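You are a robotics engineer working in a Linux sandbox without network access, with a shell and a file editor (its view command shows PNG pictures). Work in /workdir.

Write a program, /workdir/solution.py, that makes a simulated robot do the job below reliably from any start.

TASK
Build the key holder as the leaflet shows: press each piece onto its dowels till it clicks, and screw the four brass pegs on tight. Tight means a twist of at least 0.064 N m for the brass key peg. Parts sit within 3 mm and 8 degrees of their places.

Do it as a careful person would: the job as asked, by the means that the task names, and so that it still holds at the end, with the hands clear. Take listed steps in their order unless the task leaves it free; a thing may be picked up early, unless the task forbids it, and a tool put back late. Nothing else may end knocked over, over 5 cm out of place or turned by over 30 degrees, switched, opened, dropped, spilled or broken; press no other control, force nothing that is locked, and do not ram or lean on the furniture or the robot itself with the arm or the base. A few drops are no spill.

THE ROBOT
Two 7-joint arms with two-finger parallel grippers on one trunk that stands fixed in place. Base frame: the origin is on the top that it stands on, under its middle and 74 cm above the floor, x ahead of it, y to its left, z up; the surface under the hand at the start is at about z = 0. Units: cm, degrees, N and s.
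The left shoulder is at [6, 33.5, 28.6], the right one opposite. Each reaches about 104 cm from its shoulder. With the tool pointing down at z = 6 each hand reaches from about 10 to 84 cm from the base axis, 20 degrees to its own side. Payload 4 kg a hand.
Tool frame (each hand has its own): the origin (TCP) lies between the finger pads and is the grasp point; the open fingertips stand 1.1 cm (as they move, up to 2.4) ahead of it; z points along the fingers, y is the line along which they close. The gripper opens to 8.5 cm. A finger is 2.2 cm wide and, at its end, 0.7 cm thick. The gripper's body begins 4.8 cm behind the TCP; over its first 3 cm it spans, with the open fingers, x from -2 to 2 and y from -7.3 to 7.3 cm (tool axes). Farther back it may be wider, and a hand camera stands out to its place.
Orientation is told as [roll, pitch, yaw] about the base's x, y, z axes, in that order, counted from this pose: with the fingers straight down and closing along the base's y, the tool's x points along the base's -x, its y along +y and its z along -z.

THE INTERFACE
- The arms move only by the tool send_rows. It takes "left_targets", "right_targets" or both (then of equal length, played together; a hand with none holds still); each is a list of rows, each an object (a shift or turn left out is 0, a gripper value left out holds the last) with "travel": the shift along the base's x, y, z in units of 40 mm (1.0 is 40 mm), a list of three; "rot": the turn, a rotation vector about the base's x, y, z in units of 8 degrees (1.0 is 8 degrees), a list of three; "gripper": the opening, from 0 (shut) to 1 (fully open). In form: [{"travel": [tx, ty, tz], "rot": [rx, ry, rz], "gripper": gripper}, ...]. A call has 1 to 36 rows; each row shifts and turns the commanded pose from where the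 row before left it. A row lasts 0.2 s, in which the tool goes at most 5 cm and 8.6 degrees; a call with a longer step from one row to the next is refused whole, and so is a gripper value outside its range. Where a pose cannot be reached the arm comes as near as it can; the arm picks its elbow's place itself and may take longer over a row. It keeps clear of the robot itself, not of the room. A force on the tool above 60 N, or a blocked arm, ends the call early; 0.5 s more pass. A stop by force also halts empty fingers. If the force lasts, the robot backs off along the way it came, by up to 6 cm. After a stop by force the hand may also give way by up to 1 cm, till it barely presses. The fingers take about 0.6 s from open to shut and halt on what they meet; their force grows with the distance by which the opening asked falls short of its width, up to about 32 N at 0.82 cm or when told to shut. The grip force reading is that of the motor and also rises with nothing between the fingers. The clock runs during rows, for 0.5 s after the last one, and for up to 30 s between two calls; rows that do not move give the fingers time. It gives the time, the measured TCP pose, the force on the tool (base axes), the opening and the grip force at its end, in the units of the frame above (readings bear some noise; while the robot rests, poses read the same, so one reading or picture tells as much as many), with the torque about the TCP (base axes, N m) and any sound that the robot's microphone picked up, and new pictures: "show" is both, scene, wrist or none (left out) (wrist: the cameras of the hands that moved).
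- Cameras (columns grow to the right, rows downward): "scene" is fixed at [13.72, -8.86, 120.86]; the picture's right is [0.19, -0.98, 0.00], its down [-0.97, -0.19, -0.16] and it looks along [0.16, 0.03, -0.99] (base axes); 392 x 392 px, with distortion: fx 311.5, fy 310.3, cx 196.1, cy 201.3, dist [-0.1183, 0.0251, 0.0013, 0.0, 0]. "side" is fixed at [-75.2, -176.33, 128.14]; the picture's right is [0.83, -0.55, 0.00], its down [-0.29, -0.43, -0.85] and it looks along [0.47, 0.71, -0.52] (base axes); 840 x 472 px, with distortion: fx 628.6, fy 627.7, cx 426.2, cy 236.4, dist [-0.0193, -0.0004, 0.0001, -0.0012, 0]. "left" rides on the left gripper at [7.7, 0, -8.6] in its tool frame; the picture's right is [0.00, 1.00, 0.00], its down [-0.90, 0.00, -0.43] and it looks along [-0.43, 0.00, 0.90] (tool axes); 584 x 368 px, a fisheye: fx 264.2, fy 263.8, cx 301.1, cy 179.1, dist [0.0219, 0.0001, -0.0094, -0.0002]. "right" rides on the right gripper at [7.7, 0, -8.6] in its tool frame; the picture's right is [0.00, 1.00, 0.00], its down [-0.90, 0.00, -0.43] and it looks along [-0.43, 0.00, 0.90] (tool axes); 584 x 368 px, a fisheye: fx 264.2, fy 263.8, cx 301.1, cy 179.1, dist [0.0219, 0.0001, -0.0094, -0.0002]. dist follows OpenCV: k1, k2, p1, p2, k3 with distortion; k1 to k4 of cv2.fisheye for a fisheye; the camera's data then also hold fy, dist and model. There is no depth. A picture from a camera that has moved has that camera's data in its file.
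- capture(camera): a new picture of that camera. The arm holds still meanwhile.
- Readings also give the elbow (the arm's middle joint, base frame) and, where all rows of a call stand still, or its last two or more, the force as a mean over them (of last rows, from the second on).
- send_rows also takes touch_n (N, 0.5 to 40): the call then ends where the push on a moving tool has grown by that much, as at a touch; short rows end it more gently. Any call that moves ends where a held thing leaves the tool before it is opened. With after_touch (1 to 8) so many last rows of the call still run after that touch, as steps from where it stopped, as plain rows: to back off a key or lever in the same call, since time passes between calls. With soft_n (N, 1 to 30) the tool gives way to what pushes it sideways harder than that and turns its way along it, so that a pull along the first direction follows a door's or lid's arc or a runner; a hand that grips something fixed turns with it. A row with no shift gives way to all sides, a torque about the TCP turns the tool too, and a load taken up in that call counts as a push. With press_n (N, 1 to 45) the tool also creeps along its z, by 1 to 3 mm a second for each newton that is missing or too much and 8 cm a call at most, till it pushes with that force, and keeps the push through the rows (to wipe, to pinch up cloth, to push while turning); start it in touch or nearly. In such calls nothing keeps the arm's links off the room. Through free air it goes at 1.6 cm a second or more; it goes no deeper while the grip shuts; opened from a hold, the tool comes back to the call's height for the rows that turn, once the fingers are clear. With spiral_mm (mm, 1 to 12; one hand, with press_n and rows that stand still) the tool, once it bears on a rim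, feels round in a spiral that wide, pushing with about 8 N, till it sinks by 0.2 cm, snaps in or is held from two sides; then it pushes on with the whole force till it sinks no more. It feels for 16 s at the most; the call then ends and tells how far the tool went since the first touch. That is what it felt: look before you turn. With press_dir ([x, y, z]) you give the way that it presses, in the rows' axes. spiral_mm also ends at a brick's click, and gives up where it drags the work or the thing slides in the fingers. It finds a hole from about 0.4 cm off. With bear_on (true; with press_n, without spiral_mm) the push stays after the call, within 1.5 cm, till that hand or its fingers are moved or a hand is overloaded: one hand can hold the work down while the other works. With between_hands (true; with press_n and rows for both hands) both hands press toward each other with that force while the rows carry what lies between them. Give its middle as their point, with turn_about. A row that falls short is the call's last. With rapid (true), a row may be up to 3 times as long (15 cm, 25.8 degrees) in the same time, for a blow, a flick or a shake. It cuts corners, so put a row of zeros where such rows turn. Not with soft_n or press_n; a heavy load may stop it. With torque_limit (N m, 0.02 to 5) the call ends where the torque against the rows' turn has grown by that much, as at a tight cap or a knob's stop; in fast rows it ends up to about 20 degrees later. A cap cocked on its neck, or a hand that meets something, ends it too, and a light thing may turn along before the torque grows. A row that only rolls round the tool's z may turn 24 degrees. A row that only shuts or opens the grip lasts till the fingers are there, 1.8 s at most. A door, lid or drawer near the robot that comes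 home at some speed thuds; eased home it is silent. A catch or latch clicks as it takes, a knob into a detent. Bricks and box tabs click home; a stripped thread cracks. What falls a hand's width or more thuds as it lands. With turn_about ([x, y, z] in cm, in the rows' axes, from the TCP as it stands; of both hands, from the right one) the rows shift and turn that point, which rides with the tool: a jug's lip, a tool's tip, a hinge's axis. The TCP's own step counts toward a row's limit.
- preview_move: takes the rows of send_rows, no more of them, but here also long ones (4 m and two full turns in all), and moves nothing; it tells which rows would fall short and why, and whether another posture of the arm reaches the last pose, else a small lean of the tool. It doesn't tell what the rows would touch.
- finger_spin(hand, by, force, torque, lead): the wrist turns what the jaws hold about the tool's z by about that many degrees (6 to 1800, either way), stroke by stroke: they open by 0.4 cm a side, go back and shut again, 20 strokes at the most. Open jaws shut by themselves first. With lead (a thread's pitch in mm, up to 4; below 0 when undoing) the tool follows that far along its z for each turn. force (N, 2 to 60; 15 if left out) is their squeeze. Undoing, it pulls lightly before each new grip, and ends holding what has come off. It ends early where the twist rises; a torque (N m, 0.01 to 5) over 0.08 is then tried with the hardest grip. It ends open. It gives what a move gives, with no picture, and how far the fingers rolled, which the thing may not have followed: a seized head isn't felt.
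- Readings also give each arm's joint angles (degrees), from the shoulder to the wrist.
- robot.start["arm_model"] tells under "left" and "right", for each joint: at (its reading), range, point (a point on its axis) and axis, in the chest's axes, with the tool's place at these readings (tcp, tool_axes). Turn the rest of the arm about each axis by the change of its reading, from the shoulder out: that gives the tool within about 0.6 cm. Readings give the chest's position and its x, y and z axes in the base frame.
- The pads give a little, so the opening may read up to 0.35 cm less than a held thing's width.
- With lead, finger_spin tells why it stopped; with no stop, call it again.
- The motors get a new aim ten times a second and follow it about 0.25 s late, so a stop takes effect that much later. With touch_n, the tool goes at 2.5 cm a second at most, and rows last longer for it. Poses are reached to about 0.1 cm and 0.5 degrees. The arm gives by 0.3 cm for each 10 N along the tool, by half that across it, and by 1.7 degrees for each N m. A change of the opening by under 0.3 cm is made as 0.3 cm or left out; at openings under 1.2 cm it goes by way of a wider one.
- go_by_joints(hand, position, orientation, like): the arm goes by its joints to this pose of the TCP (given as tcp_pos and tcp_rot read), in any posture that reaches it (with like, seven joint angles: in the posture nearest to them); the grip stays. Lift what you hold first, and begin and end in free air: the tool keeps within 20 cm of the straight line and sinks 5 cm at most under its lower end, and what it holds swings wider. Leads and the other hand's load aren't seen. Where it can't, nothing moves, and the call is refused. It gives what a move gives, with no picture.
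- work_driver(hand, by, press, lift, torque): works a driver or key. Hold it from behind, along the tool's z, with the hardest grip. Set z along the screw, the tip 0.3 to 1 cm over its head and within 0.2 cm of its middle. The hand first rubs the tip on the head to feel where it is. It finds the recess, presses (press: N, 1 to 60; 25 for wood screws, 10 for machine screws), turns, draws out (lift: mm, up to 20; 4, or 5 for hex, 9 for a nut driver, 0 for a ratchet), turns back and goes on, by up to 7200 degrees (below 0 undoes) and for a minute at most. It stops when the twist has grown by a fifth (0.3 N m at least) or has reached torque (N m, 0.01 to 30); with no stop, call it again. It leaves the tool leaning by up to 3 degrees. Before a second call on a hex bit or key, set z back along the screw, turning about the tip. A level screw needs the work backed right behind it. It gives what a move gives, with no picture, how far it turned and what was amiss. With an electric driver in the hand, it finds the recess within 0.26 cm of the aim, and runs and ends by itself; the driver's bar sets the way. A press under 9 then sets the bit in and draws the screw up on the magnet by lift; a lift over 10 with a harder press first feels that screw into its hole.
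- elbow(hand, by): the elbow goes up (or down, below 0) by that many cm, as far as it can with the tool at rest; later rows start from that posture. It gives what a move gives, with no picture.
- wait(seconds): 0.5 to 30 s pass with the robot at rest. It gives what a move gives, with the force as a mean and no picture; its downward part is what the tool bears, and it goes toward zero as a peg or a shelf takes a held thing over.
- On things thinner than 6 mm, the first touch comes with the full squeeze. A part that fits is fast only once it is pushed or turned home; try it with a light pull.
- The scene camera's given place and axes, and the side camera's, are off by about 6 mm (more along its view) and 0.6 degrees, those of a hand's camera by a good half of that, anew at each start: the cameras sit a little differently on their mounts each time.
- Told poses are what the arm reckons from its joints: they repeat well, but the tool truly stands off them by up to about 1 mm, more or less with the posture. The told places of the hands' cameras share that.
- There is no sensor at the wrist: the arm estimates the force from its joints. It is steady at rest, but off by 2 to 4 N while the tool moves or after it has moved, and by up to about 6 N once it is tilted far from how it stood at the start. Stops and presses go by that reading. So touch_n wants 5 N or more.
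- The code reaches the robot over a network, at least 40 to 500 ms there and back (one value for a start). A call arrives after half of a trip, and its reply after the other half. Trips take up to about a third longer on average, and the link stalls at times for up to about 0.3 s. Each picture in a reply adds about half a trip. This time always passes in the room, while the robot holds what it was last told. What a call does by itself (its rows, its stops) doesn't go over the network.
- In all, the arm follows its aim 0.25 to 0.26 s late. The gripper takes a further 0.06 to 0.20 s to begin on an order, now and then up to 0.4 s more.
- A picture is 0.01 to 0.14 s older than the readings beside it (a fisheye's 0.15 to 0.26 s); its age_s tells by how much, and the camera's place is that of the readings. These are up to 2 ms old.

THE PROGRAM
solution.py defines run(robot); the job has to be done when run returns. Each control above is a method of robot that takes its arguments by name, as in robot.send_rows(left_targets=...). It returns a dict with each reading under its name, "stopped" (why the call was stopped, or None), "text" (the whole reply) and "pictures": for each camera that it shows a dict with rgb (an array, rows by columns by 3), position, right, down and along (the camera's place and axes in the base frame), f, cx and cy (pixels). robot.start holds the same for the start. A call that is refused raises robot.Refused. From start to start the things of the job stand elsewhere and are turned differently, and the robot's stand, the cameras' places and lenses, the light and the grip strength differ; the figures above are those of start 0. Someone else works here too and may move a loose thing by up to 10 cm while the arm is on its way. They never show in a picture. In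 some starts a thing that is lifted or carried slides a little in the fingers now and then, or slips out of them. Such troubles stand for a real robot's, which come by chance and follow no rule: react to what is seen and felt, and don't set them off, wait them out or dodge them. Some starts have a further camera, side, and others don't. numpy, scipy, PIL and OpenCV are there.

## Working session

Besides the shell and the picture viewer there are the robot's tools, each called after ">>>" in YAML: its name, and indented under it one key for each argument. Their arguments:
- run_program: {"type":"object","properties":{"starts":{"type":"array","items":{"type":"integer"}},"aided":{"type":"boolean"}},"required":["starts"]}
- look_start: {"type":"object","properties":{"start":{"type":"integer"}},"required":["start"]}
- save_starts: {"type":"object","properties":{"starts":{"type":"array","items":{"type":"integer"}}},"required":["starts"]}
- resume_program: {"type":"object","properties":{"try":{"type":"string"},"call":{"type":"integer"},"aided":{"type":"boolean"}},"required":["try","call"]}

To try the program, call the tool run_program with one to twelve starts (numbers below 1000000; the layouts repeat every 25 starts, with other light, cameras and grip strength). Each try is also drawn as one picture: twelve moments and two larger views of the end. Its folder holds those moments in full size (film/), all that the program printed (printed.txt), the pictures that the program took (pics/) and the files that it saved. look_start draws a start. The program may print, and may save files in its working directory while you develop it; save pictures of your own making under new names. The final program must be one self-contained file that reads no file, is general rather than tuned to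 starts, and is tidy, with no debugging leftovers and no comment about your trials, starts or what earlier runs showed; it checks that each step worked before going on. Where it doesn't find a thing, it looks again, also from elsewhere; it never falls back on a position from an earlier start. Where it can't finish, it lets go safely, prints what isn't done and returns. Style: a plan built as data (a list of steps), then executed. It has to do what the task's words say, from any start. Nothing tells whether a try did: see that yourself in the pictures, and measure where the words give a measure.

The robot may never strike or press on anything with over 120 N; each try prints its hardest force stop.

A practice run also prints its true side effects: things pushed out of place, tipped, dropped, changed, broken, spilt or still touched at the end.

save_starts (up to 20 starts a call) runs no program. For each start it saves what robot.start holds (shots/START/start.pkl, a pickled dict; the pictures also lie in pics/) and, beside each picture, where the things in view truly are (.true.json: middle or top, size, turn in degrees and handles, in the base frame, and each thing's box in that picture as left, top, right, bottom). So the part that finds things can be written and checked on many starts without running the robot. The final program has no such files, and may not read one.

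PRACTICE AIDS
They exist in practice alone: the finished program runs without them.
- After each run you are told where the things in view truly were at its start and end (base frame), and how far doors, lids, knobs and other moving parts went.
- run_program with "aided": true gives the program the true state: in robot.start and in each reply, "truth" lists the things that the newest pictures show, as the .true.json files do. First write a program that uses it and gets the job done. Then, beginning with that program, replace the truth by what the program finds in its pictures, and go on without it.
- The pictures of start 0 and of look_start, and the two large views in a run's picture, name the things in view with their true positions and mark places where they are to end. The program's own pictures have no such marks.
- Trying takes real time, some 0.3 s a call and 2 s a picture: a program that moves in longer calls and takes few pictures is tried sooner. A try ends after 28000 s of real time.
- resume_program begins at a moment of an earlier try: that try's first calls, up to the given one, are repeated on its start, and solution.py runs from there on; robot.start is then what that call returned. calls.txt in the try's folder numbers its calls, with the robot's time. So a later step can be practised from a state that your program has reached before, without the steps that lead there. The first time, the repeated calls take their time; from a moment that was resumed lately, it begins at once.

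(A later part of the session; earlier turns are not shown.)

```bash
cd /workdir; cat src/a_geom.py src/bb_gripper.py src/c_view.py
```

```text
"""Builds the key holder: pieces are pressed onto their dowels, pegs screwed onto their studs.

Lengths are in cm and angles in degrees. Poses are 4 x 4 matrices in the base frame.
"""
import math
from contextlib import suppress
from dataclasses import dataclass, replace
from functools import cached_property, lru_cache
from itertools import chain, islice, permutations, product

import cv2
import numpy as np
from scipy.optimize import least_squares
from scipy.sparse.csgraph import dijkstra
from scipy.spatial import ConvexHull
from scipy.spatial.distance import cdist
from scipy.spatial.transform import Rotation


# ---------------------------------------------------------------------------------------------
# Poses
# ---------------------------------------------------------------------------------------------

def shift(x=0.0, y=0.0, z=0.0):
    pose = np.eye(4)
    pose[:3, 3] = x, y, z
    return pose


def turn(x=0.0, y=0.0, z=0.0):
    """The turn with this rotation vector."""
    pose = np.eye(4)
    pose[:3, :3] = cv2.Rodrigues(np.radians(np.array([x, y, z], float)))[0]
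    return pose


def inverse(pose):
    return np.linalg.inv(pose)


def apply(pose, points):
    return np.asarray(points, float) @ pose[:3, :3].T + pose[:3, 3]


def rotvec(pose):
    return np.degrees(cv2.Rodrigues(np.ascontiguousarray(pose[:3, :3]))[0].ravel())


def heading(vector):
    return math.degrees(math.atan2(vector[1], vector[0]))


def angle_between(u, v):
    return math.degrees(math.acos(np.clip(np.dot(u, v) / math.sqrt(np.dot(u, u) * np.dot(v, v)), -1, 1)))


def wrap(angle, period=360.0):
    return (angle + period / 2) % period - period / 2


def unit(vectors):
    return vectors / np.maximum(np.linalg.norm(vectors, axis=-1, keepdims=True), 1e-9)


def grid(*ranges):
    return np.stack(np.meshgrid(*ranges, indexing="ij"), axis=-1).reshape(-1, len(ranges))


def nudged(pose, step, axes=np.eye(3)):
    """The pose shifted by step[:3] and turned about its own origin by step[3:], in these axes."""
    out = turn(*(axes @ step[3:])) @ pose
    out[:3, 3] = pose[:3, 3] + axes @ step[:3]
    return out


def difference(pose, other):
    """The step for nudged() that leads from other to pose."""
    return np.r_[pose[:3, 3] - other[:3, 3], rotvec(pose @ inverse(other))]


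def distance(pose, other):
    """How far apart two poses are on the table."""
    return float(np.linalg.norm(pose[:2, 3] - other[:2, 3]))


def alike(pose, other):
    """Whether two poses are much the same, apart from their height."""
    return distance(pose, other) < 3 and np.linalg.norm(difference(pose, other)[3:]) < 14


def spun(pose, angle):
    """The pose turned about the vertical through its origin."""
    return nudged(pose, np.array([0, 0, 0, 0, 0, angle]))


def levelled(pose, axis):
    """The pose tilted about its origin so that this axis of its own points up."""
    upward = pose[:3, :3] @ axis
    return nudged(pose, np.r_[0, 0, 0, unit(np.cross(upward, UP)) * angle_between(upward, UP)])


UP = np.array([0.0, 0.0, 1.0])
DOWN = turn(y=180)


# ---------------------------------------------------------------------------------------------
# Shapes
# ---------------------------------------------------------------------------------------------

def rectangle(width, length, x=0.0, y=0.0):
    return np.array([(1, -1), (1, 1), (-1, 1), (-1, -1)]) * (width / 2, length / 2) + (x, y)


def circle(radius, x=0.0, y=0.0, corners=24):
    angles = np.arange(corners) * 2 * math.pi / corners
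    return radius * np.c_[np.cos(angles), np.sin(angles)] + (x, y)


def mirrored(*half):
    """A closed outline from the corners of its right half, given from the bottom up."""
    return np.array([*half, *[(-x, y) for x, y in reversed(half)]], float)


class Solid:
    """An outline, scaled by a profile of (scale, z), with marks painted on its top.

    It keeps points along its edges, each with the edge's direction, the normals of the two faces
    that meet there, and a weight: the length that it stands for, less on long edges.
    """
    CELL = 0.05

    def __init__(self, outline, profile, marks=(), spacing=0.25):
        self.outline = np.array(outline, float)
        self.scales, self.levels = np.array(profile, float).T
        self.top = self.levels[-1]
        rings = np.array([np.c_[self.outline * s, np.full(len(outline), z)] for s, z in profile])
        self.corners = rings.reshape(-1, 3)
        self.size = np.ptp(self.corners, axis=0)
        sides = zip(self.outline, np.roll(self.outline, -1, axis=0))
        rim = np.concatenate([np.linspace(a, b, math.ceil(math.dist(a, b) / 2), endpoint=False) for a, b in sides])
        self.skin = np.array([np.c_[rim * np.interp(z, self.levels, self.scales), np.full(len(rim), z)]
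                              for z in np.linspace(self.levels[0], self.top, 14)])
        following = np.roll(rings, -1, axis=1)
        walls = unit(np.cross(following[:-1] - rings[:-1], rings[1:] - rings[:-1]))
        caps = np.tile(UP, (1, len(outline), 1))
        faces = np.concatenate([-caps, walls, caps])
        edges = []
        for i, j in np.ndindex(*rings.shape[:2]):
            edges.append((rings[i, j], following[i, j], faces[i, j], faces[i + 1, j]))
            if i + 1 < len(rings):
                edges.append((rings[i, j], rings[i + 1, j], walls[i, j - 1], walls[i, j]))
        for mark in marks:
            mark = np.c_[mark, np.full(len(mark), self.top)]
            edges += [(a, b, UP, UP) for a, b in zip(mark, np.roll(mark, -1, axis=0))][:1 if len(mark) == 2 else None]
        rows = []
        for a, b, first, second in edges:
            weight = min(math.dist(a, b), 20 * spacing)
            count = max(1, round(weight / spacing))
            rows += [np.r_[a + (b - a) * (k + 0.5) / count, unit(b - a), first, second, weight / count] for k in range(count)]
        self.edges = np.array(rows)
        self.origin = self.outline.min(axis=0) - 2 * self.CELL
        cells = (self.outline - self.origin) / self.CELL
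        self.mask = np.zeros(np.ceil(cells.max(axis=0))[::-1].astype(int) + 3, np.uint8)
        cv2.fillPoly(self.mask, [np.round(cells).astype(np.int32)], 1)

    def contains(self, points):
        scale = np.interp(points[..., 2], self.levels, self.scales)
        cells = np.round((points[..., :2] / scale[..., None] - self.origin) / self.CELL).astype(int)
        cells = np.clip(cells, 0, np.array(self.mask.shape[::-1]) - 1)
        within = (points[..., 2] > self.levels[0]) & (points[..., 2] < self.top)
        return within & (self.mask[cells[..., 1], cells[..., 0]] > 0)


def slab(outline, height, marks=()):
    """A flat piece cut to this outline, with its origin at half height."""
    return Solid(outline, [(1, -height / 2), (1, height / 2)], marks)


BOARD_TOP = 1.2
DOWEL_HEIGHT = 0.8
BOARD = Solid([(12.5, -6.4), (12.5, 20.6), (-12.5, 14.6), (-12.5, -6.4)], [(1, 0), (1, BOARD_TOP)], spacing=1.0)
DOWEL = Solid(circle(1, corners=12), [(0.3, 0), (0.3, 0.7), (0.22, DOWEL_HEIGHT)], spacing=0.3)
STUD = Solid(circle(1, corners=12), [(0.27, 0), (0.27, 0.8)], spacing=0.3)
BATTENS = [apply(shift(x, y, 0.55) @ turn(z=angle), slab(rectangle(length, 1.6), 1.1).corners)
           for x, y, angle, length in ((-13.3, 3.6, 90, 17), (13.3, 3.6, 90, 17), (0, -7.2, 0, 20), (-0.3, 18.4, 13.5, 16))]


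# ---------------------------------------------------------------------------------------------
# The gripper's shape, in the tool frame
# ---------------------------------------------------------------------------------------------

CAMERA = np.array([7.7, 0.0, -8.6])


def fingertip(width):
    """How far the fingertips stand ahead of the TCP at this opening."""
    return math.sqrt(5.72 ** 2 - (width / 2 - 0.5) ** 2) - 3.27


def box(xs, ys, zs):
    return np.array([(x, y, z) for x in xs for y in ys for z in zs], float)


def gripper_pieces(width):
    """The corners of the palm and of each finger's pad and links."""
    half, tip = width / 2, fingertip(width)
    finger = [(1.1, [(half, tip), (half + 0.75, tip), (half + 0.8, tip - 3.8), (half, tip - 3.8)]),
              (0.8, [(half + 0.7, tip - 1.3), (half + 1.25, tip - 1.4), (half + 1.5, tip - 3.8), (half + 0.7, tip - 3.8)]),
              (1.4, [(half + 0.2, tip - 3.7), (half + 1.5, tip - 3.7), (half + 3.2, tip - 4.7), (half + 3.2, tip - 5.6),
                     (6.8, -8.8), (3.0, -8.8), (half + 0.2, tip - 4.9)]),
              (1.95, [(half + 0.1, tip - 4.1), (half + 1.2, tip - 4.0), (half + 1.4, tip - 4.8), (2.0, -8.0), (0.7, -7.6)])]
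    pieces = [np.array([(x, side * y, z) for x in (-thick, thick) for y, z in outline])
              for side in (-1, 1) for thick, outline in finger]
    return [*pieces, np.r_[box((-3.1, 3.1), (-3.6, 3.6), (-10, -6.6)), box((-2, 2), (-2, 2), [-4.8])]]


def drum(radius, low, high, x=0.0, y=0.0):
    return np.array([(*corner, z) for corner in circle(radius, x, y, 12) for z in (low, high)])


def limb(radius, start, end):
    """The corners of a rounded rod."""
    ball = radius * unit(np.r_[np.eye(3), -np.eye(3), box((-1, 1), (-1, 1), (-1, 1))])
    return np.r_[start + ball, end + ball]


def filled(corners, spacing):
    """Points on the surface of the convex body with these corners."""
    points = []
    for a, b, c in corners[ConvexHull(corners).simplices]:
        count = math.ceil(max(np.linalg.norm([b - a, c - a, c - b], axis=1)) / spacing)
        shares = np.array([(i, j) for i in range(count + 1) for j in range(count + 1 - i)]) / count
        points.append(a + shares @ np.array([b - a, c - a]))
    points = np.concatenate([corners, *points])
    first = np.unique(np.round(points / (0.7 * spacing)), axis=0, return_index=True)[1]
    return np.r_[corners, points[first]]


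WRIST_PIECES = [drum(3.9, -26, -10), drum(5.0, -35, -26), box((-5.6, 3), (-2, 2), (-12, -8.3)),
                box((3, 9.7), (-2, 2), (-12, -8.2)), box((3, 7.4), (-4.7, 4.7), (-16.7, -13.8))]
WRIST_SHAPE = np.concatenate([filled(piece, 1.5) for piece in WRIST_PIECES])


def hand_shape(width):
    """Points on the fingers, the camera and the wrist."""
    return rounded_hand_shape(math.ceil(width * 5) / 5)


@lru_cache(maxsize=None)
def rounded_hand_shape(width):
    pieces = gripper_pieces(width)
    return np.concatenate([WRIST_SHAPE, *(filled(piece, 0.4 if piece[:, 2].min() > -3 else 1.0) for piece in pieces)])


class Hull:
    """A convex obstacle."""

    def __init__(self, corners):
        self.corners = corners
        self.planes = np.unique(np.round(ConvexHull(corners).equations, 4), axis=0)
        self.low, self.high = corners.min(axis=0), corners.max(axis=0)

    def gaps(self, points):
        return (points @ self.planes[:, :3].T + self.planes[:, 3]).max(axis=1)


def gaps(points, hulls, enough=2.0):
    """The gap between the points and each of the obstacles, as far as it is below enough."""
    found, low, high = np.full(len(hulls), enough), points.min(axis=0) - enough, points.max(axis=0) + enough
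    for index, hull in enumerate(hulls):
        if (low < hull.high).all() and (high > hull.low).all():
            near = points[((points > hull.low - enough) & (points < hull.high + enough)).all(axis=1)]
            found[index] = hull.gaps(near).min(initial=enough)
    return found


def clearance(points, hulls, enough=2.0):
    return gaps(points, hulls, enough).min(initial=enough)


# ---------------------------------------------------------------------------------------------
# Pictures, and fitting shapes to them
# ---------------------------------------------------------------------------------------------

def sample(image, pixels):
    flat = pixels.reshape(len(pixels), -1, 2).astype(np.float32)
    values = cv2.remap(image, flat[..., 0], flat[..., 1], cv2.INTER_LINEAR, borderMode=cv2.BORDER_REPLICATE)
    return values.reshape(pixels.shape[:-1] + image.shape[2:])


class View:
    """A camera's picture; mount is the correction of the camera's told pose."""
    DIRECTIONS = 12
    ANGLES = np.linspace(0, 1.5, 600)

    def __init__(self, picture, mount=np.eye(4)):
        left, _, right = np.linalg.svd(np.array([picture[k] for k in ("right", "down", "along")], float).T)
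        self.cast = np.zeros(2)
        self.told = shift(*picture["position"])
        self.told[:3, :3] = left @ right
        self.pose = self.told @ mount
        self.focal = np.array([picture["f"], picture["fy"]])
        self.centre = np.array([picture["cx"], picture["cy"]])
        lens = np.array(picture["dist"], float)
        radii, lens = (self.ANGLES, lens[:4]) if picture["model"] == "fisheye" else (np.tan(self.ANGLES), lens[[0, 1, 4]])
        self.radii = np.maximum.accumulate(radii * np.polyval([*lens[::-1], 1.0], radii ** 2))
        self.image = cv2.GaussianBlur(np.asarray(picture["rgb"], np.float32), (0, 0), 0.6)
        self.pixels = np.dstack(np.indices(self.image.shape[:2])[::-1]).astype(np.float32)
        self.free = np.linalg.norm((self.pixels - self.centre) / self.focal, axis=2) < 1.1
        self.free[:3] = self.free[-3:] = self.free[:, :3] = self.free[:, -3:] = False

    @property
    def eye(self):
        return self.pose[:3, 3]

    def from_above(self, point, scale, reach):
        """What a camera in this place would show round a point if it looked straight down, at this scale."""
        half = math.ceil(reach * scale)
        rows, columns = (np.indices((2 * half + 1,) * 2) - half) / scale
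        pixels = self.project(point + np.dstack([columns, -rows, 0 * rows]))
        x, y, z = (self.eye - point) * scale
        image = sample(cv2.GaussianBlur(self.image, (0, 0), 0.2 * self.scale(point) / scale), pixels)
        view = View({"rgb": image, "position": self.eye, "right": (1, 0, 0), "down": (0, -1, 0), "along": -UP,
                     "f": z, "fy": z, "cx": half + x, "cy": half - y, "model": "pinhole", "dist": np.zeros(5)})
        view.free, view.source = self.shows(pixels), pixels
        return view

    def project(self, points):
        local = (points - self.eye) @ self.pose[:3, :3]
        aside = np.hypot(local[..., 0], local[..., 1]) + 1e-9
        radius = np.interp(np.arctan2(aside, local[..., 2]), self.ANGLES, self.radii)
        return local[..., :2] * (radius / aside)[..., None] * self.focal + self.centre

    def rays(self, pixels):
        """The directions of these pixels in the camera's frame."""
        flat = (pixels - self.centre) / self.focal
        angle = np.interp(np.linalg.norm(flat, axis=-1, keepdims=True), self.radii, self.ANGLES)
        return np.concatenate([unit(flat) * np.sin(angle), np.cos(angle)], axis=-1)

    @cached_property
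    def all_rays(self):
        return self.rays(self.pixels).astype(np.float32)

    def on_level(self, pixels, z):
        """Where the rays of these pixels meet the level z."""
        rays = self.rays(pixels) @ self.pose[:3, :3].T
        return self.eye + rays * (z - self.eye[2]) / np.minimum(rays[..., 2:], -0.05)

    def scale(self, point):
        """Pixels to the cm at this point."""
        return self.focal[0] / np.linalg.norm(point - self.eye)

    def hidden_by(self, corners, margin=0.0):
        """The pixels whose rays meet the convex body with these corners, grown by the margin."""
        corners = apply(inverse(self.pose), corners)
        middle = corners.mean(axis=0)
        radius = np.linalg.norm(corners - middle, axis=1).max() + 2 * margin
        pixels = self.all_rays @ middle > (math.sqrt(middle @ middle - radius ** 2) if middle @ middle > radius ** 2 else -math.inf)
        planes = Hull(corners).planes.astype(np.float32)
        slopes = planes[:, :3] @ self.all_rays[pixels].T + 1e-12
        depths = (margin - planes[:, 3:]) / slopes
        pixels[pixels] = np.where(slopes < 0, depths, 0).max(axis=0) < np.where(slopes > 0, depths, 1e6).min(axis=0)
        return pixels

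    def silhouette(self, solid, pose):
        """The pixels that a solid in this pose takes up."""
        mask = np.zeros(self.free.shape, np.uint8)
        rings = np.round(self.project(apply(pose, solid.skin)) * 8).astype(np.int32)
        for ring in rings:
            cv2.fillPoly(mask, [ring], 1, shift=3)
        return mask > 0

    def shows(self, pixels, mask=None):
        cells = np.clip(np.round(pixels).astype(int), 0, np.array(self.free.shape[::-1]) - 1)
        return (self.free if mask is None else mask)[cells[..., 1], cells[..., 0]]

    @cached_property
    def edges(self):
        """For each direction, how clearly an edge with that normal runs through each pixel."""
        logs = np.log(self.image + 25)
        gx, gy = (cv2.Sobel(logs, cv2.CV_32F, *d, scale=1 / 8) for d in ((1, 0), (0, 1)))
        xx, xy, yy = (cv2.GaussianBlur((a * b).mean(axis=2), (0, 0), 0.8) for a, b in ((gx, gx), (gx, gy), (gy, gy)))
        strength = np.sqrt(np.hypot(xx - yy, 2 * xy))
        strength = strength ** 2 / (strength ** 2 + 0.02 ** 2)
        normal = 0.5 * np.arctan2(2 * xy, xx - yy)
        return np.array([strength * np.cos(normal - k * math.pi / self.DIRECTIONS) ** 8
                         for k in range(self.DIRECTIONS)], np.float32)

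    @cached_property
    def shades(self):
        """Each pixel's lightness, redness and yellowness, as logarithms."""
        red, green, blue = np.moveaxis(np.log(self.image + 10), 2, 0)
        return np.dstack([(red + green + blue) / 3, red - green, green - blue])

    def colour_cast(self):
        """The commonest redness and yellowness ahead of the robot, which in a picture from high up are the grey table's."""
        ahead = (np.abs(self.on_level(self.pixels, 0) - (30, 0, 0)) < (30, 50, 1)).all(axis=2)
        cells = np.round(self.shades[ahead & self.free & (self.image.max(axis=2) < 245), 1:] / 0.03)
        cells, counts = np.unique(np.r_[cells, np.zeros((200, 2))], axis=0, return_counts=True)
        return 0.03 * cells[counts.argmax()]

    @cached_property
    def tints(self):
        """The shades against that of the table top."""
        tone = np.array([math.log(135), *self.cast], np.float32)
        below = self.free & (np.linalg.norm((self.on_level(self.pixels, 0) - self.eye)[..., :2], axis=2) < 60)
        for width in ((0.7, 0.15, 0.15), (0.35, 0.07, 0.07), (0.3, 0.05, 0.05)):
            grey = (np.abs(self.shades - tone) < width).all(axis=2) & below
            if grey.sum() > 500:
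                tone = np.median(self.shades[grey], axis=0)
        return self.shades - tone


def visible_edges(view, bodies, blockers=(), depth=True):
    """Points, directions and lengths of the edges that the camera sees of (solid, pose) bodies."""
    found = []
    for solid, pose in bodies:
        edges = solid.edges
        sight = unit(apply(inverse(pose), view.eye) - edges[:, :3])
        first, second = (sight * edges[:, 6:9]).sum(axis=1), (sight * edges[:, 9:12]).sum(axis=1)
        bend = (edges[:, 6:9] * edges[:, 9:12]).sum(axis=1)
        wide = np.minimum(first, second) * view.scale(pose[:3, 3]) > 2.5
        keep = (first * second < 0) | (wide & ((bend < 0.75) | (bend > 0.9999)) & (solid not in (DOWEL, STUD)))
        keep &= np.abs((sight * edges[:, 3:6]).sum(axis=1)) < 0.93
        edges, sight = edges[keep], sight[keep]
        if depth and solid not in (DOWEL, STUD, BOARD):
            start = edges[:, :3] + 0.08 * unit(edges[:, 6:9] + edges[:, 9:12])
            path = start[:, None] + sight[:, None] * np.arange(0.2, 3.5, 0.25)[:, None]
            edges = edges[~solid.contains(path).any(axis=1)]
        found.append(np.c_[apply(pose, edges[:, :3]), edges[:, 3:6] @ pose[:3, :3].T, edges[:, 12]])
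    found = np.concatenate(found)
    sight = unit(view.eye - found[:, :3])
    for solid, pose in blockers:
        near = np.linalg.norm(found[:, :3] - pose[:3, 3], axis=1) < np.linalg.norm(solid.size) / 2 + 6
        path = found[near, None, :3] + sight[near, None] * np.arange(0.4, 7, 0.3)[:, None]
        near[near] = solid.contains(apply(inverse(pose), path)).any(axis=1)
        found, sight = found[~near], sight[~near]
    return found[:, :3], found[:, 3:6], found[:, 6]


def image_normals(view, points, directions):
    pixels = view.project(points)
    along = unit(view.project(points + 0.01 * directions) - pixels)
    return pixels, np.c_[-along[:, 1], along[:, 0]]


def edge_strengths(view, pixels, normals, steps):
    """How clearly edges with these normals run through the pixels, when shifted by these steps down and across."""
    bins = np.round(np.arctan2(normals[:, 1], normals[:, 0]) * View.DIRECTIONS / math.pi).astype(int) % View.DIRECTIONS
    cells = np.round(pixels).astype(int)
    columns = np.clip(cells[:, 0, None] + steps, 0, view.free.shape[1] - 1)
    rows = np.clip(cells[:, 1, None] + steps, 0, view.free.shape[0] - 1)
    return view.edges[bins[:, None, None], rows[:, :, None], columns[:, None, :]]


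def lengthwise(view, solid, pose):
    """The pose of a bar, moved along its x to where its long edges run in the picture and only its ends cross them."""
    span, spare = round(solid.size[0] * 10), 50
    stations = (np.arange(span + 2 * spare) + 0.5 - span / 2 - spare) / 10

    def along(y, z, direction):
        pixels, normals = image_normals(view, apply(pose, grid(stations, [y], [z])), direction)
        return edge_strengths(view, pixels, normals, (-1, 0, 1)).max(axis=(1, 2)), view.shows(pixels)

    eye = apply(inverse(pose), view.eye)
    face = 1 + np.abs(eye[1:]).argmax()
    strengths, shown = along(*(np.eye(3)[face] * np.sign(eye) * solid.size / 2)[1:], pose[:3, 3 - face])
    scores = np.convolve(shown * strengths, np.r_[2, 0, 0, np.full(span - 6, -1), 0, 0, 2], "valid")
    scores -= 0.01 * np.abs(np.arange(-spare, spare + 1))
    points, directions, _ = visible_edges(view, [(solid, pose)], depth=False)
    for y, z in np.unique(np.round(apply(inverse(pose), points[np.abs(directions @ pose[:3, 0]) > 0.99])[:, 1:], 2), axis=0):
        strengths, shown = along(y, z, pose[:3, 0])
        if shown[spare:-spare].any():
            usual = np.median(strengths[spare:-spare][shown[spare:-spare]])
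            scores += usual * np.convolve(shown * (np.minimum(strengths, usual) - usual / 2), np.ones(span), "valid")
    return pose @ shift((scores.argmax() - spare) / 10)


def best_shift(view, bodies, reach, weights=1.0):
    """The shift in pixels at which the edges of the bodies match the picture best, and how well."""
    points, directions, lengths = visible_edges(view, bodies, depth=False)
    pixels, normals = image_normals(view, points, directions)
    shown = np.flatnonzero(view.shows(pixels))
    if len(shown) < max(8, 0.3 * len(points)):
        return np.zeros(2), 0.0
    shown = shown[::max(1, len(shown) // 90)]
    steps = np.arange(-reach, reach + 1)
    values = edge_strengths(view, pixels[shown], normals[shown], steps)
    scores = weights * np.tensordot(lengths[shown] / lengths[shown].sum(), values, 1)
    row, column = np.unravel_index(scores.argmax(), scores.shape)
    return steps[[column, row]].astype(float), float(scores[row, column])


def shifted_in_picture(view, pose, pixels):
    """The pose moved on its level so that its origin moves by these pixels."""
    origin = pose[:3, 3]
    return shift(*(view.on_level(view.project(origin) + pixels, origin[2]) - origin)) @ pose


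@dataclass
class Fit:
    pose: np.ndarray
    support: float          # the share of the expected edges that the picture bears out
    seen: float             # the share of them that lies in the picture's free part
    spread: np.ndarray      # covariance of the step for nudged()


def refine(view, bodies, pose, slack, axes=np.eye(3), blockers=(), windows=(2.5, 2.0, 1.5, 1.0, 1.0, 0.8)):
    """Moves a group of bodies, given in the frame pose, onto the picture's edges.

    slack says how far the pose may be off, as a step for nudged() in these axes.
    """
    slack = np.maximum(np.array(slack, float), 1e-4)
    start, total = pose, np.zeros(6)
    offsets = np.arange(-6, 6.1, 0.5)
    local = None
    for count, window in enumerate(windows):
        if count in (0, 2):
            points, directions, lengths = visible_edges(view, [(s, pose @ p) for s, p in bodies], blockers)
            shown = view.shows(view.project(points))
            if shown.sum() < 8:
                return Fit(pose, 0.0, 0.0, np.diag(slack ** 2))
            seen = lengths[shown].sum() / lengths.sum()
            local, axial, lengths = apply(inverse(pose), points[shown]), directions[shown] @ pose[:3, :3], lengths[shown]
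        points = apply(pose, local)
        pixels, normals = image_normals(view, points, axial @ pose[:3, :3].T)
        along = np.c_[normals[:, 1], -normals[:, 0]]
        probes = (pixels[:, None, None] + normals[:, None, None] * offsets[:, None, None]
                  + along[:, None, None] * np.array([-1.0, 0, 1.0])[:, None])
        colours = sample(view.image, probes).mean(axis=2)
        light = (colours + 10) ** 1.6
        slope = np.sqrt(((light[:, 2:] - light[:, :-2]) ** 2).mean(axis=2))
        contrast = np.sqrt(((colours[:, 2:] - colours[:, :-2]) ** 2).mean(axis=2)) / (colours[:, 1:-1].mean(axis=2) + 25)
        clarity = contrast / (contrast + 0.035)
        peaks = (slope[:, 1:-1] >= slope[:, :-2]) & (slope[:, 1:-1] > slope[:, 2:])
        at = (peaks * clarity[:, 1:-1] ** 2 * np.exp(-0.5 * (offsets[2:-2] / window) ** 2)).argmax(axis=1) + 1
        index = np.arange(len(at))
        before, peak, after = (slope[index, at + k] for k in (-1, 0, 1))
        miss = offsets[at + 1] + np.clip(0.25 * (before - after) / np.minimum(before - 2 * peak + after, -1e-6), -0.3, 0.3)
        clear = clarity[index, at] * peaks[index, at - 1]
        pull = np.stack([((view.project(points + 0.01 * axis) - pixels) * normals).sum(axis=1) / 0.01
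                         for axis in axes.T], axis=1)
        jacobian = np.c_[pull, np.cross((points - pose[:3, 3]) @ axes, pull) * math.pi / 180]
        worth = clear ** 2 * np.minimum(1.0, lengths * view.scale(pose[:3, 3]) / 6) / 0.4 ** 2
        step = np.zeros(6)
        for _ in range(4):
            weights = worth / (1 + ((miss - jacobian @ step) / (0.6 * window)) ** 2) ** 2
            information = (jacobian.T * weights) @ jacobian + np.diag(slack ** -2)
            step = np.linalg.solve(information, (jacobian.T * weights) @ miss - total / slack ** 2)
        total += step
        pose = nudged(start, total, axes)
    sharp = contrast[index, at] - np.percentile(contrast, 40, axis=1)
    agree = np.clip((sharp - 0.008) / 0.02, 0, 1) * np.exp(-0.5 * ((miss - jacobian @ step) / 0.9) ** 2)
    return Fit(pose, float(np.average(agree, weights=lengths)), float(seen), np.linalg.inv(information))
```

```bash
cd /workdir; grep -n -i -B3 -A6 " drag " runs/043_start2081/notes.txt | sed 's/array(//g; s/  */ /g' | cut -c1-170 | head -50; grep -l " drag " runs/0[3-4]*/notes.txt; grep -h " drag " runs/0[3-4]*/notes.txt | cut -c1-170
```

```text
21- 228 c110 p23 engage True
22- 231 c113 p24 seated True 0.83/1.00 [-0.04 -0.01 -0. 0. -0. 0.08]
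23- 243 c119 p25 sight brass peg ('0.74', [-0.1 , 0.01, -0. ]), '')
24: 243 c119 p25 drag brass peg drag right at [ 14.75 -25.95 0.95] r12 t212 l40 w0.00 -> [ 21.75 -25.95 0.95] t200 c3.7
25- 255 c123 p25 press {'press_n': 7, 'press_dir': [0, 0, -1]} went [ 6.42 0.03 -2.79] 0.10 F [-4.5, 2.2, 7.5] 
26- 262 c127 p26 PRINT The brass peg is not where it was.
27- 262 c127 p26 sight brass peg ('0.74', [-6.27, 0.31, -0. ]), '')
28- 271 c130 p27 sight brass peg ('0.81', [-0.1 , -0.09, 0. ]), '')
29: 271 c130 p27 drag brass peg drag right at [ 15.37 -25.73 0.95] r13 t121 l40 w0.00 -> [ 22.37 -25.73 0.95] t110 c3.9
30- 282 c134 p27 press {'press_n': 7, 'press_dir': [0, 0, -1]} went [ 0.04 6.36 -2.76] 0.20 F [-5.8, 1.3, 8.5] 
31- 292 c138 p28 PRINT The brass peg is not where it was.
32- 292 c138 p28 sight brass peg ('0.65', [-6.38, 0.54, -0. ]), '')
33- 305 c143 p29 sight brass peg ('0.72', [-0.07, 0. , -0. ]), '')
34- 305 c143 p29 take brass peg set down left at [ 15.92 -25.2 0.95] r60 t194 l0 w2.00 -> [ 40.36 -20.98 0.95] t171 c9.5
35- 316 c147 p29 grip w1.95 F44
runs/032_start31/notes.txt
runs/032_start35/notes.txt
runs/037_start56/notes.txt
runs/037_start72/notes.txt
runs/043_start2081/notes.txt
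 223 c124 p26 drag brass peg drag right at [ 14.72 -26.02   0.95] r12 t212 l40 w0.00 -> [ 21.72 -26.02   0.95] t200 c3.7
 248 c135 p28 drag brass peg drag right at [ 14.61 -26.22   0.95] r12 t120 l40 w0.00 -> [ 21.61 -26.22   0.95] t109 c3.9
 714 c249 p36 drag brass peg drag right at [-7.89  6.56  0.95] r43 t198 l0 w0.00 -> [-7.89 13.56  0.95] t196 c9.5
 247 c129 p28 drag brass peg drag right at [ 14.89 -25.94   0.95] r12 t212 l40 w0.00 -> [ 21.89 -25.94   0.95] t200 c3.7
 274 c141 p30 drag brass peg drag right at [ 15.57 -25.63   0.95] r13 t121 l40 w0.00 -> [ 22.57 -25.63   0.95] t110 c3.9
 188 c98 p25 drag door drag left at [ 6.75 41.53  0.8 ] r10 t135 l40 w0.00 -> [12.81 45.03  0.8 ] t153 c6.8
 243 c119 p25 drag brass peg drag right at [ 14.75 -25.95   0.95] r12 t212 l40 w0.00 -> [ 21.75 -25.95   0.95] t200 c3.7
 271 c130 p27 drag brass peg drag right at [ 15.37 -25.73   0.95] r13 t121 l40 w0.00 -> [ 22.37 -25.73   0.95] t110 c3.9
```

```bash
cd /workdir; cat dev/runlib.py; grep -n -B3 -A8 " drag " runs/032_start35/notes.txt | sed 's/array(//g; s/  */ /g' | cut -c1-170 | head -30
```

```text
from lib import *
KINDS=list({s.kind.name:s.kind for s in PLAN}.values())
def kind_of(t):
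    n=t['name']
    return [k for k in KINDS if k.name.split()[-1]==n.split()[-1]][0]
def true_pose(t):
    k=kind_of(t); x,y,z=t['centre']; P=shift(x,y,0)@turn(z=t['yaw'])
    if k is PEG and z<1.3: return P@shift(z=0.95)@turn(y=-88)
    if k in (LEDGE,SHELF,ROOF) and z<0.9: return P@shift(z=0.7)@turn(x=90)
    return P@shift(z=k.height/2+(1.2 if z>k.height/2+0.6 else 0))@turn(z=13.5 if k is ROOF else 0)
class Replay:
    class Refused(Exception): pass
    def __init__(s,n): s.start=pickle.load(open(f'../shots/{n%25}/start.pkl','rb'))
    def capture(s,camera): return {'pictures':{camera:s.pic}}
def load(run):
    L=pickle.load(open(f'../runs/{run}/log.pkl','rb')); r=Replay(int(run.split('start')[1])); b=Bench(r)
    if os.path.exists(f'../runs/{run}/bench.pkl'):
        d=pickle.load(open(f'../runs/{run}/bench.pkl','rb')); b.board=d['board']; b.table=d['table']; b.furniture={(('mast',k) if isinstance(k,int) else ('leaflet',0) if k=='leaflet' else k):Hull(c) for k,c in d['furniture'].items()}
        if b.furniture.pop('board',None): b.furniture.update({("board", index): Hull(apply(b.board, corners)) for index, corners in enumerate([BOARD.corners, *BATTENS])})
        for h,m in zip(b.hands,d['mounts']): h.mount=m; h.board=b.board
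        b.walls=[Hull(c) for c in d.get('walls',[])]
    def view(i):
        l=L[i]; r.pic=l[1]; b.link.reading=l[2]; h={x.name:x for x in b.hands}.get(l[2]['camera']); v=b.look(h); v.hand=h; v.tag=l[0]; v.truth=l[2].get('truth'); return v
    for i in range(3): view(i)
    return b,L,view
def all_truth(L,sel=None):
    th={}
    for l in L:
        for t in l[2].get('truth') or []: th[(t['name'],tuple(t['centre']))]=t
    return list(th.values())
def table_mask(b,v):
    for n,h in b.furniture.items(): 
        if n!='board': v.cover(h.corners)
    xy=apply(inverse(b.board),v.on_level(v.pixels,0))[...,:2]
    m=(v.free>0)&((xy>b.table[0]+1)&(xy<b.table[1]-1)).all(axis=2)&(np.linalg.norm(v.on_level(v.pixels,0)-v.eye,axis=2)<52)
    m=m.astype(np.uint8); v.cover(b.furniture['board'].corners,0,m); return m
KIND={k.name:k for k in KINDS}
def load2(run):
    b,L,view0=load(run)
    def view(i):
        st=L[i][2]['state']
        if st:
            b.parts=[Part(KIND[n],P,1.0,PLAN[k] if k is not None else None) for n,P,k in st['parts']]
            for h,(m,hi,held) in zip(b.hands,st['hands']): h.holding=b.parts[hi] if hi is not None else None; h.held=held
        return view0(i)
    return b,L,view
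56- 700 c245 p34 screwed None 1048.0 ['the twist at the wrist rose to']
57- 700 c246 p35 seated True 0.70/1.00 [-0. 0. -0. -0. -0. -0.05]
58- 714 c249 p36 sight brass peg ('0.76', [ 0. , -0.07, 0. ]), '')
59: 714 c249 p36 drag brass peg drag right at [-7.89 6.56 0.95] r43 t198 l0 w0.00 -> [-7.89 13.56 0.95] t196 c9.5
60- 730 c253 p36 press {'press_n': 7, 'press_dir': [0, 0, -1]} went [ 6.97 -0.06 1.95] 0.10 F [-2.4, 0.2, -1.0] 
61- 739 c257 p37 PRINT The brass peg is not where it was.
62- 739 c257 p37 sight brass peg ('0.76', [-2.45, -4.14, -0. ]), '')
63- 755 c260 p38 sight brass peg ('0.68', [0.06, 0.03, 0. ]), '')
64- 755 c260 p38 take brass peg set down right at [-10.28 9.44 0.95] r45 t107 l22 w2.00 -> [22.91 -7.47 0.95] t263 c9.7
65- 777 c263 p38 grip w2.03 F21
66- 793 c269 p38 set down
67- 804 c272 p39 sight brass peg ('0.76', [ 0.16, -0.1 , -0. ]), '')
```

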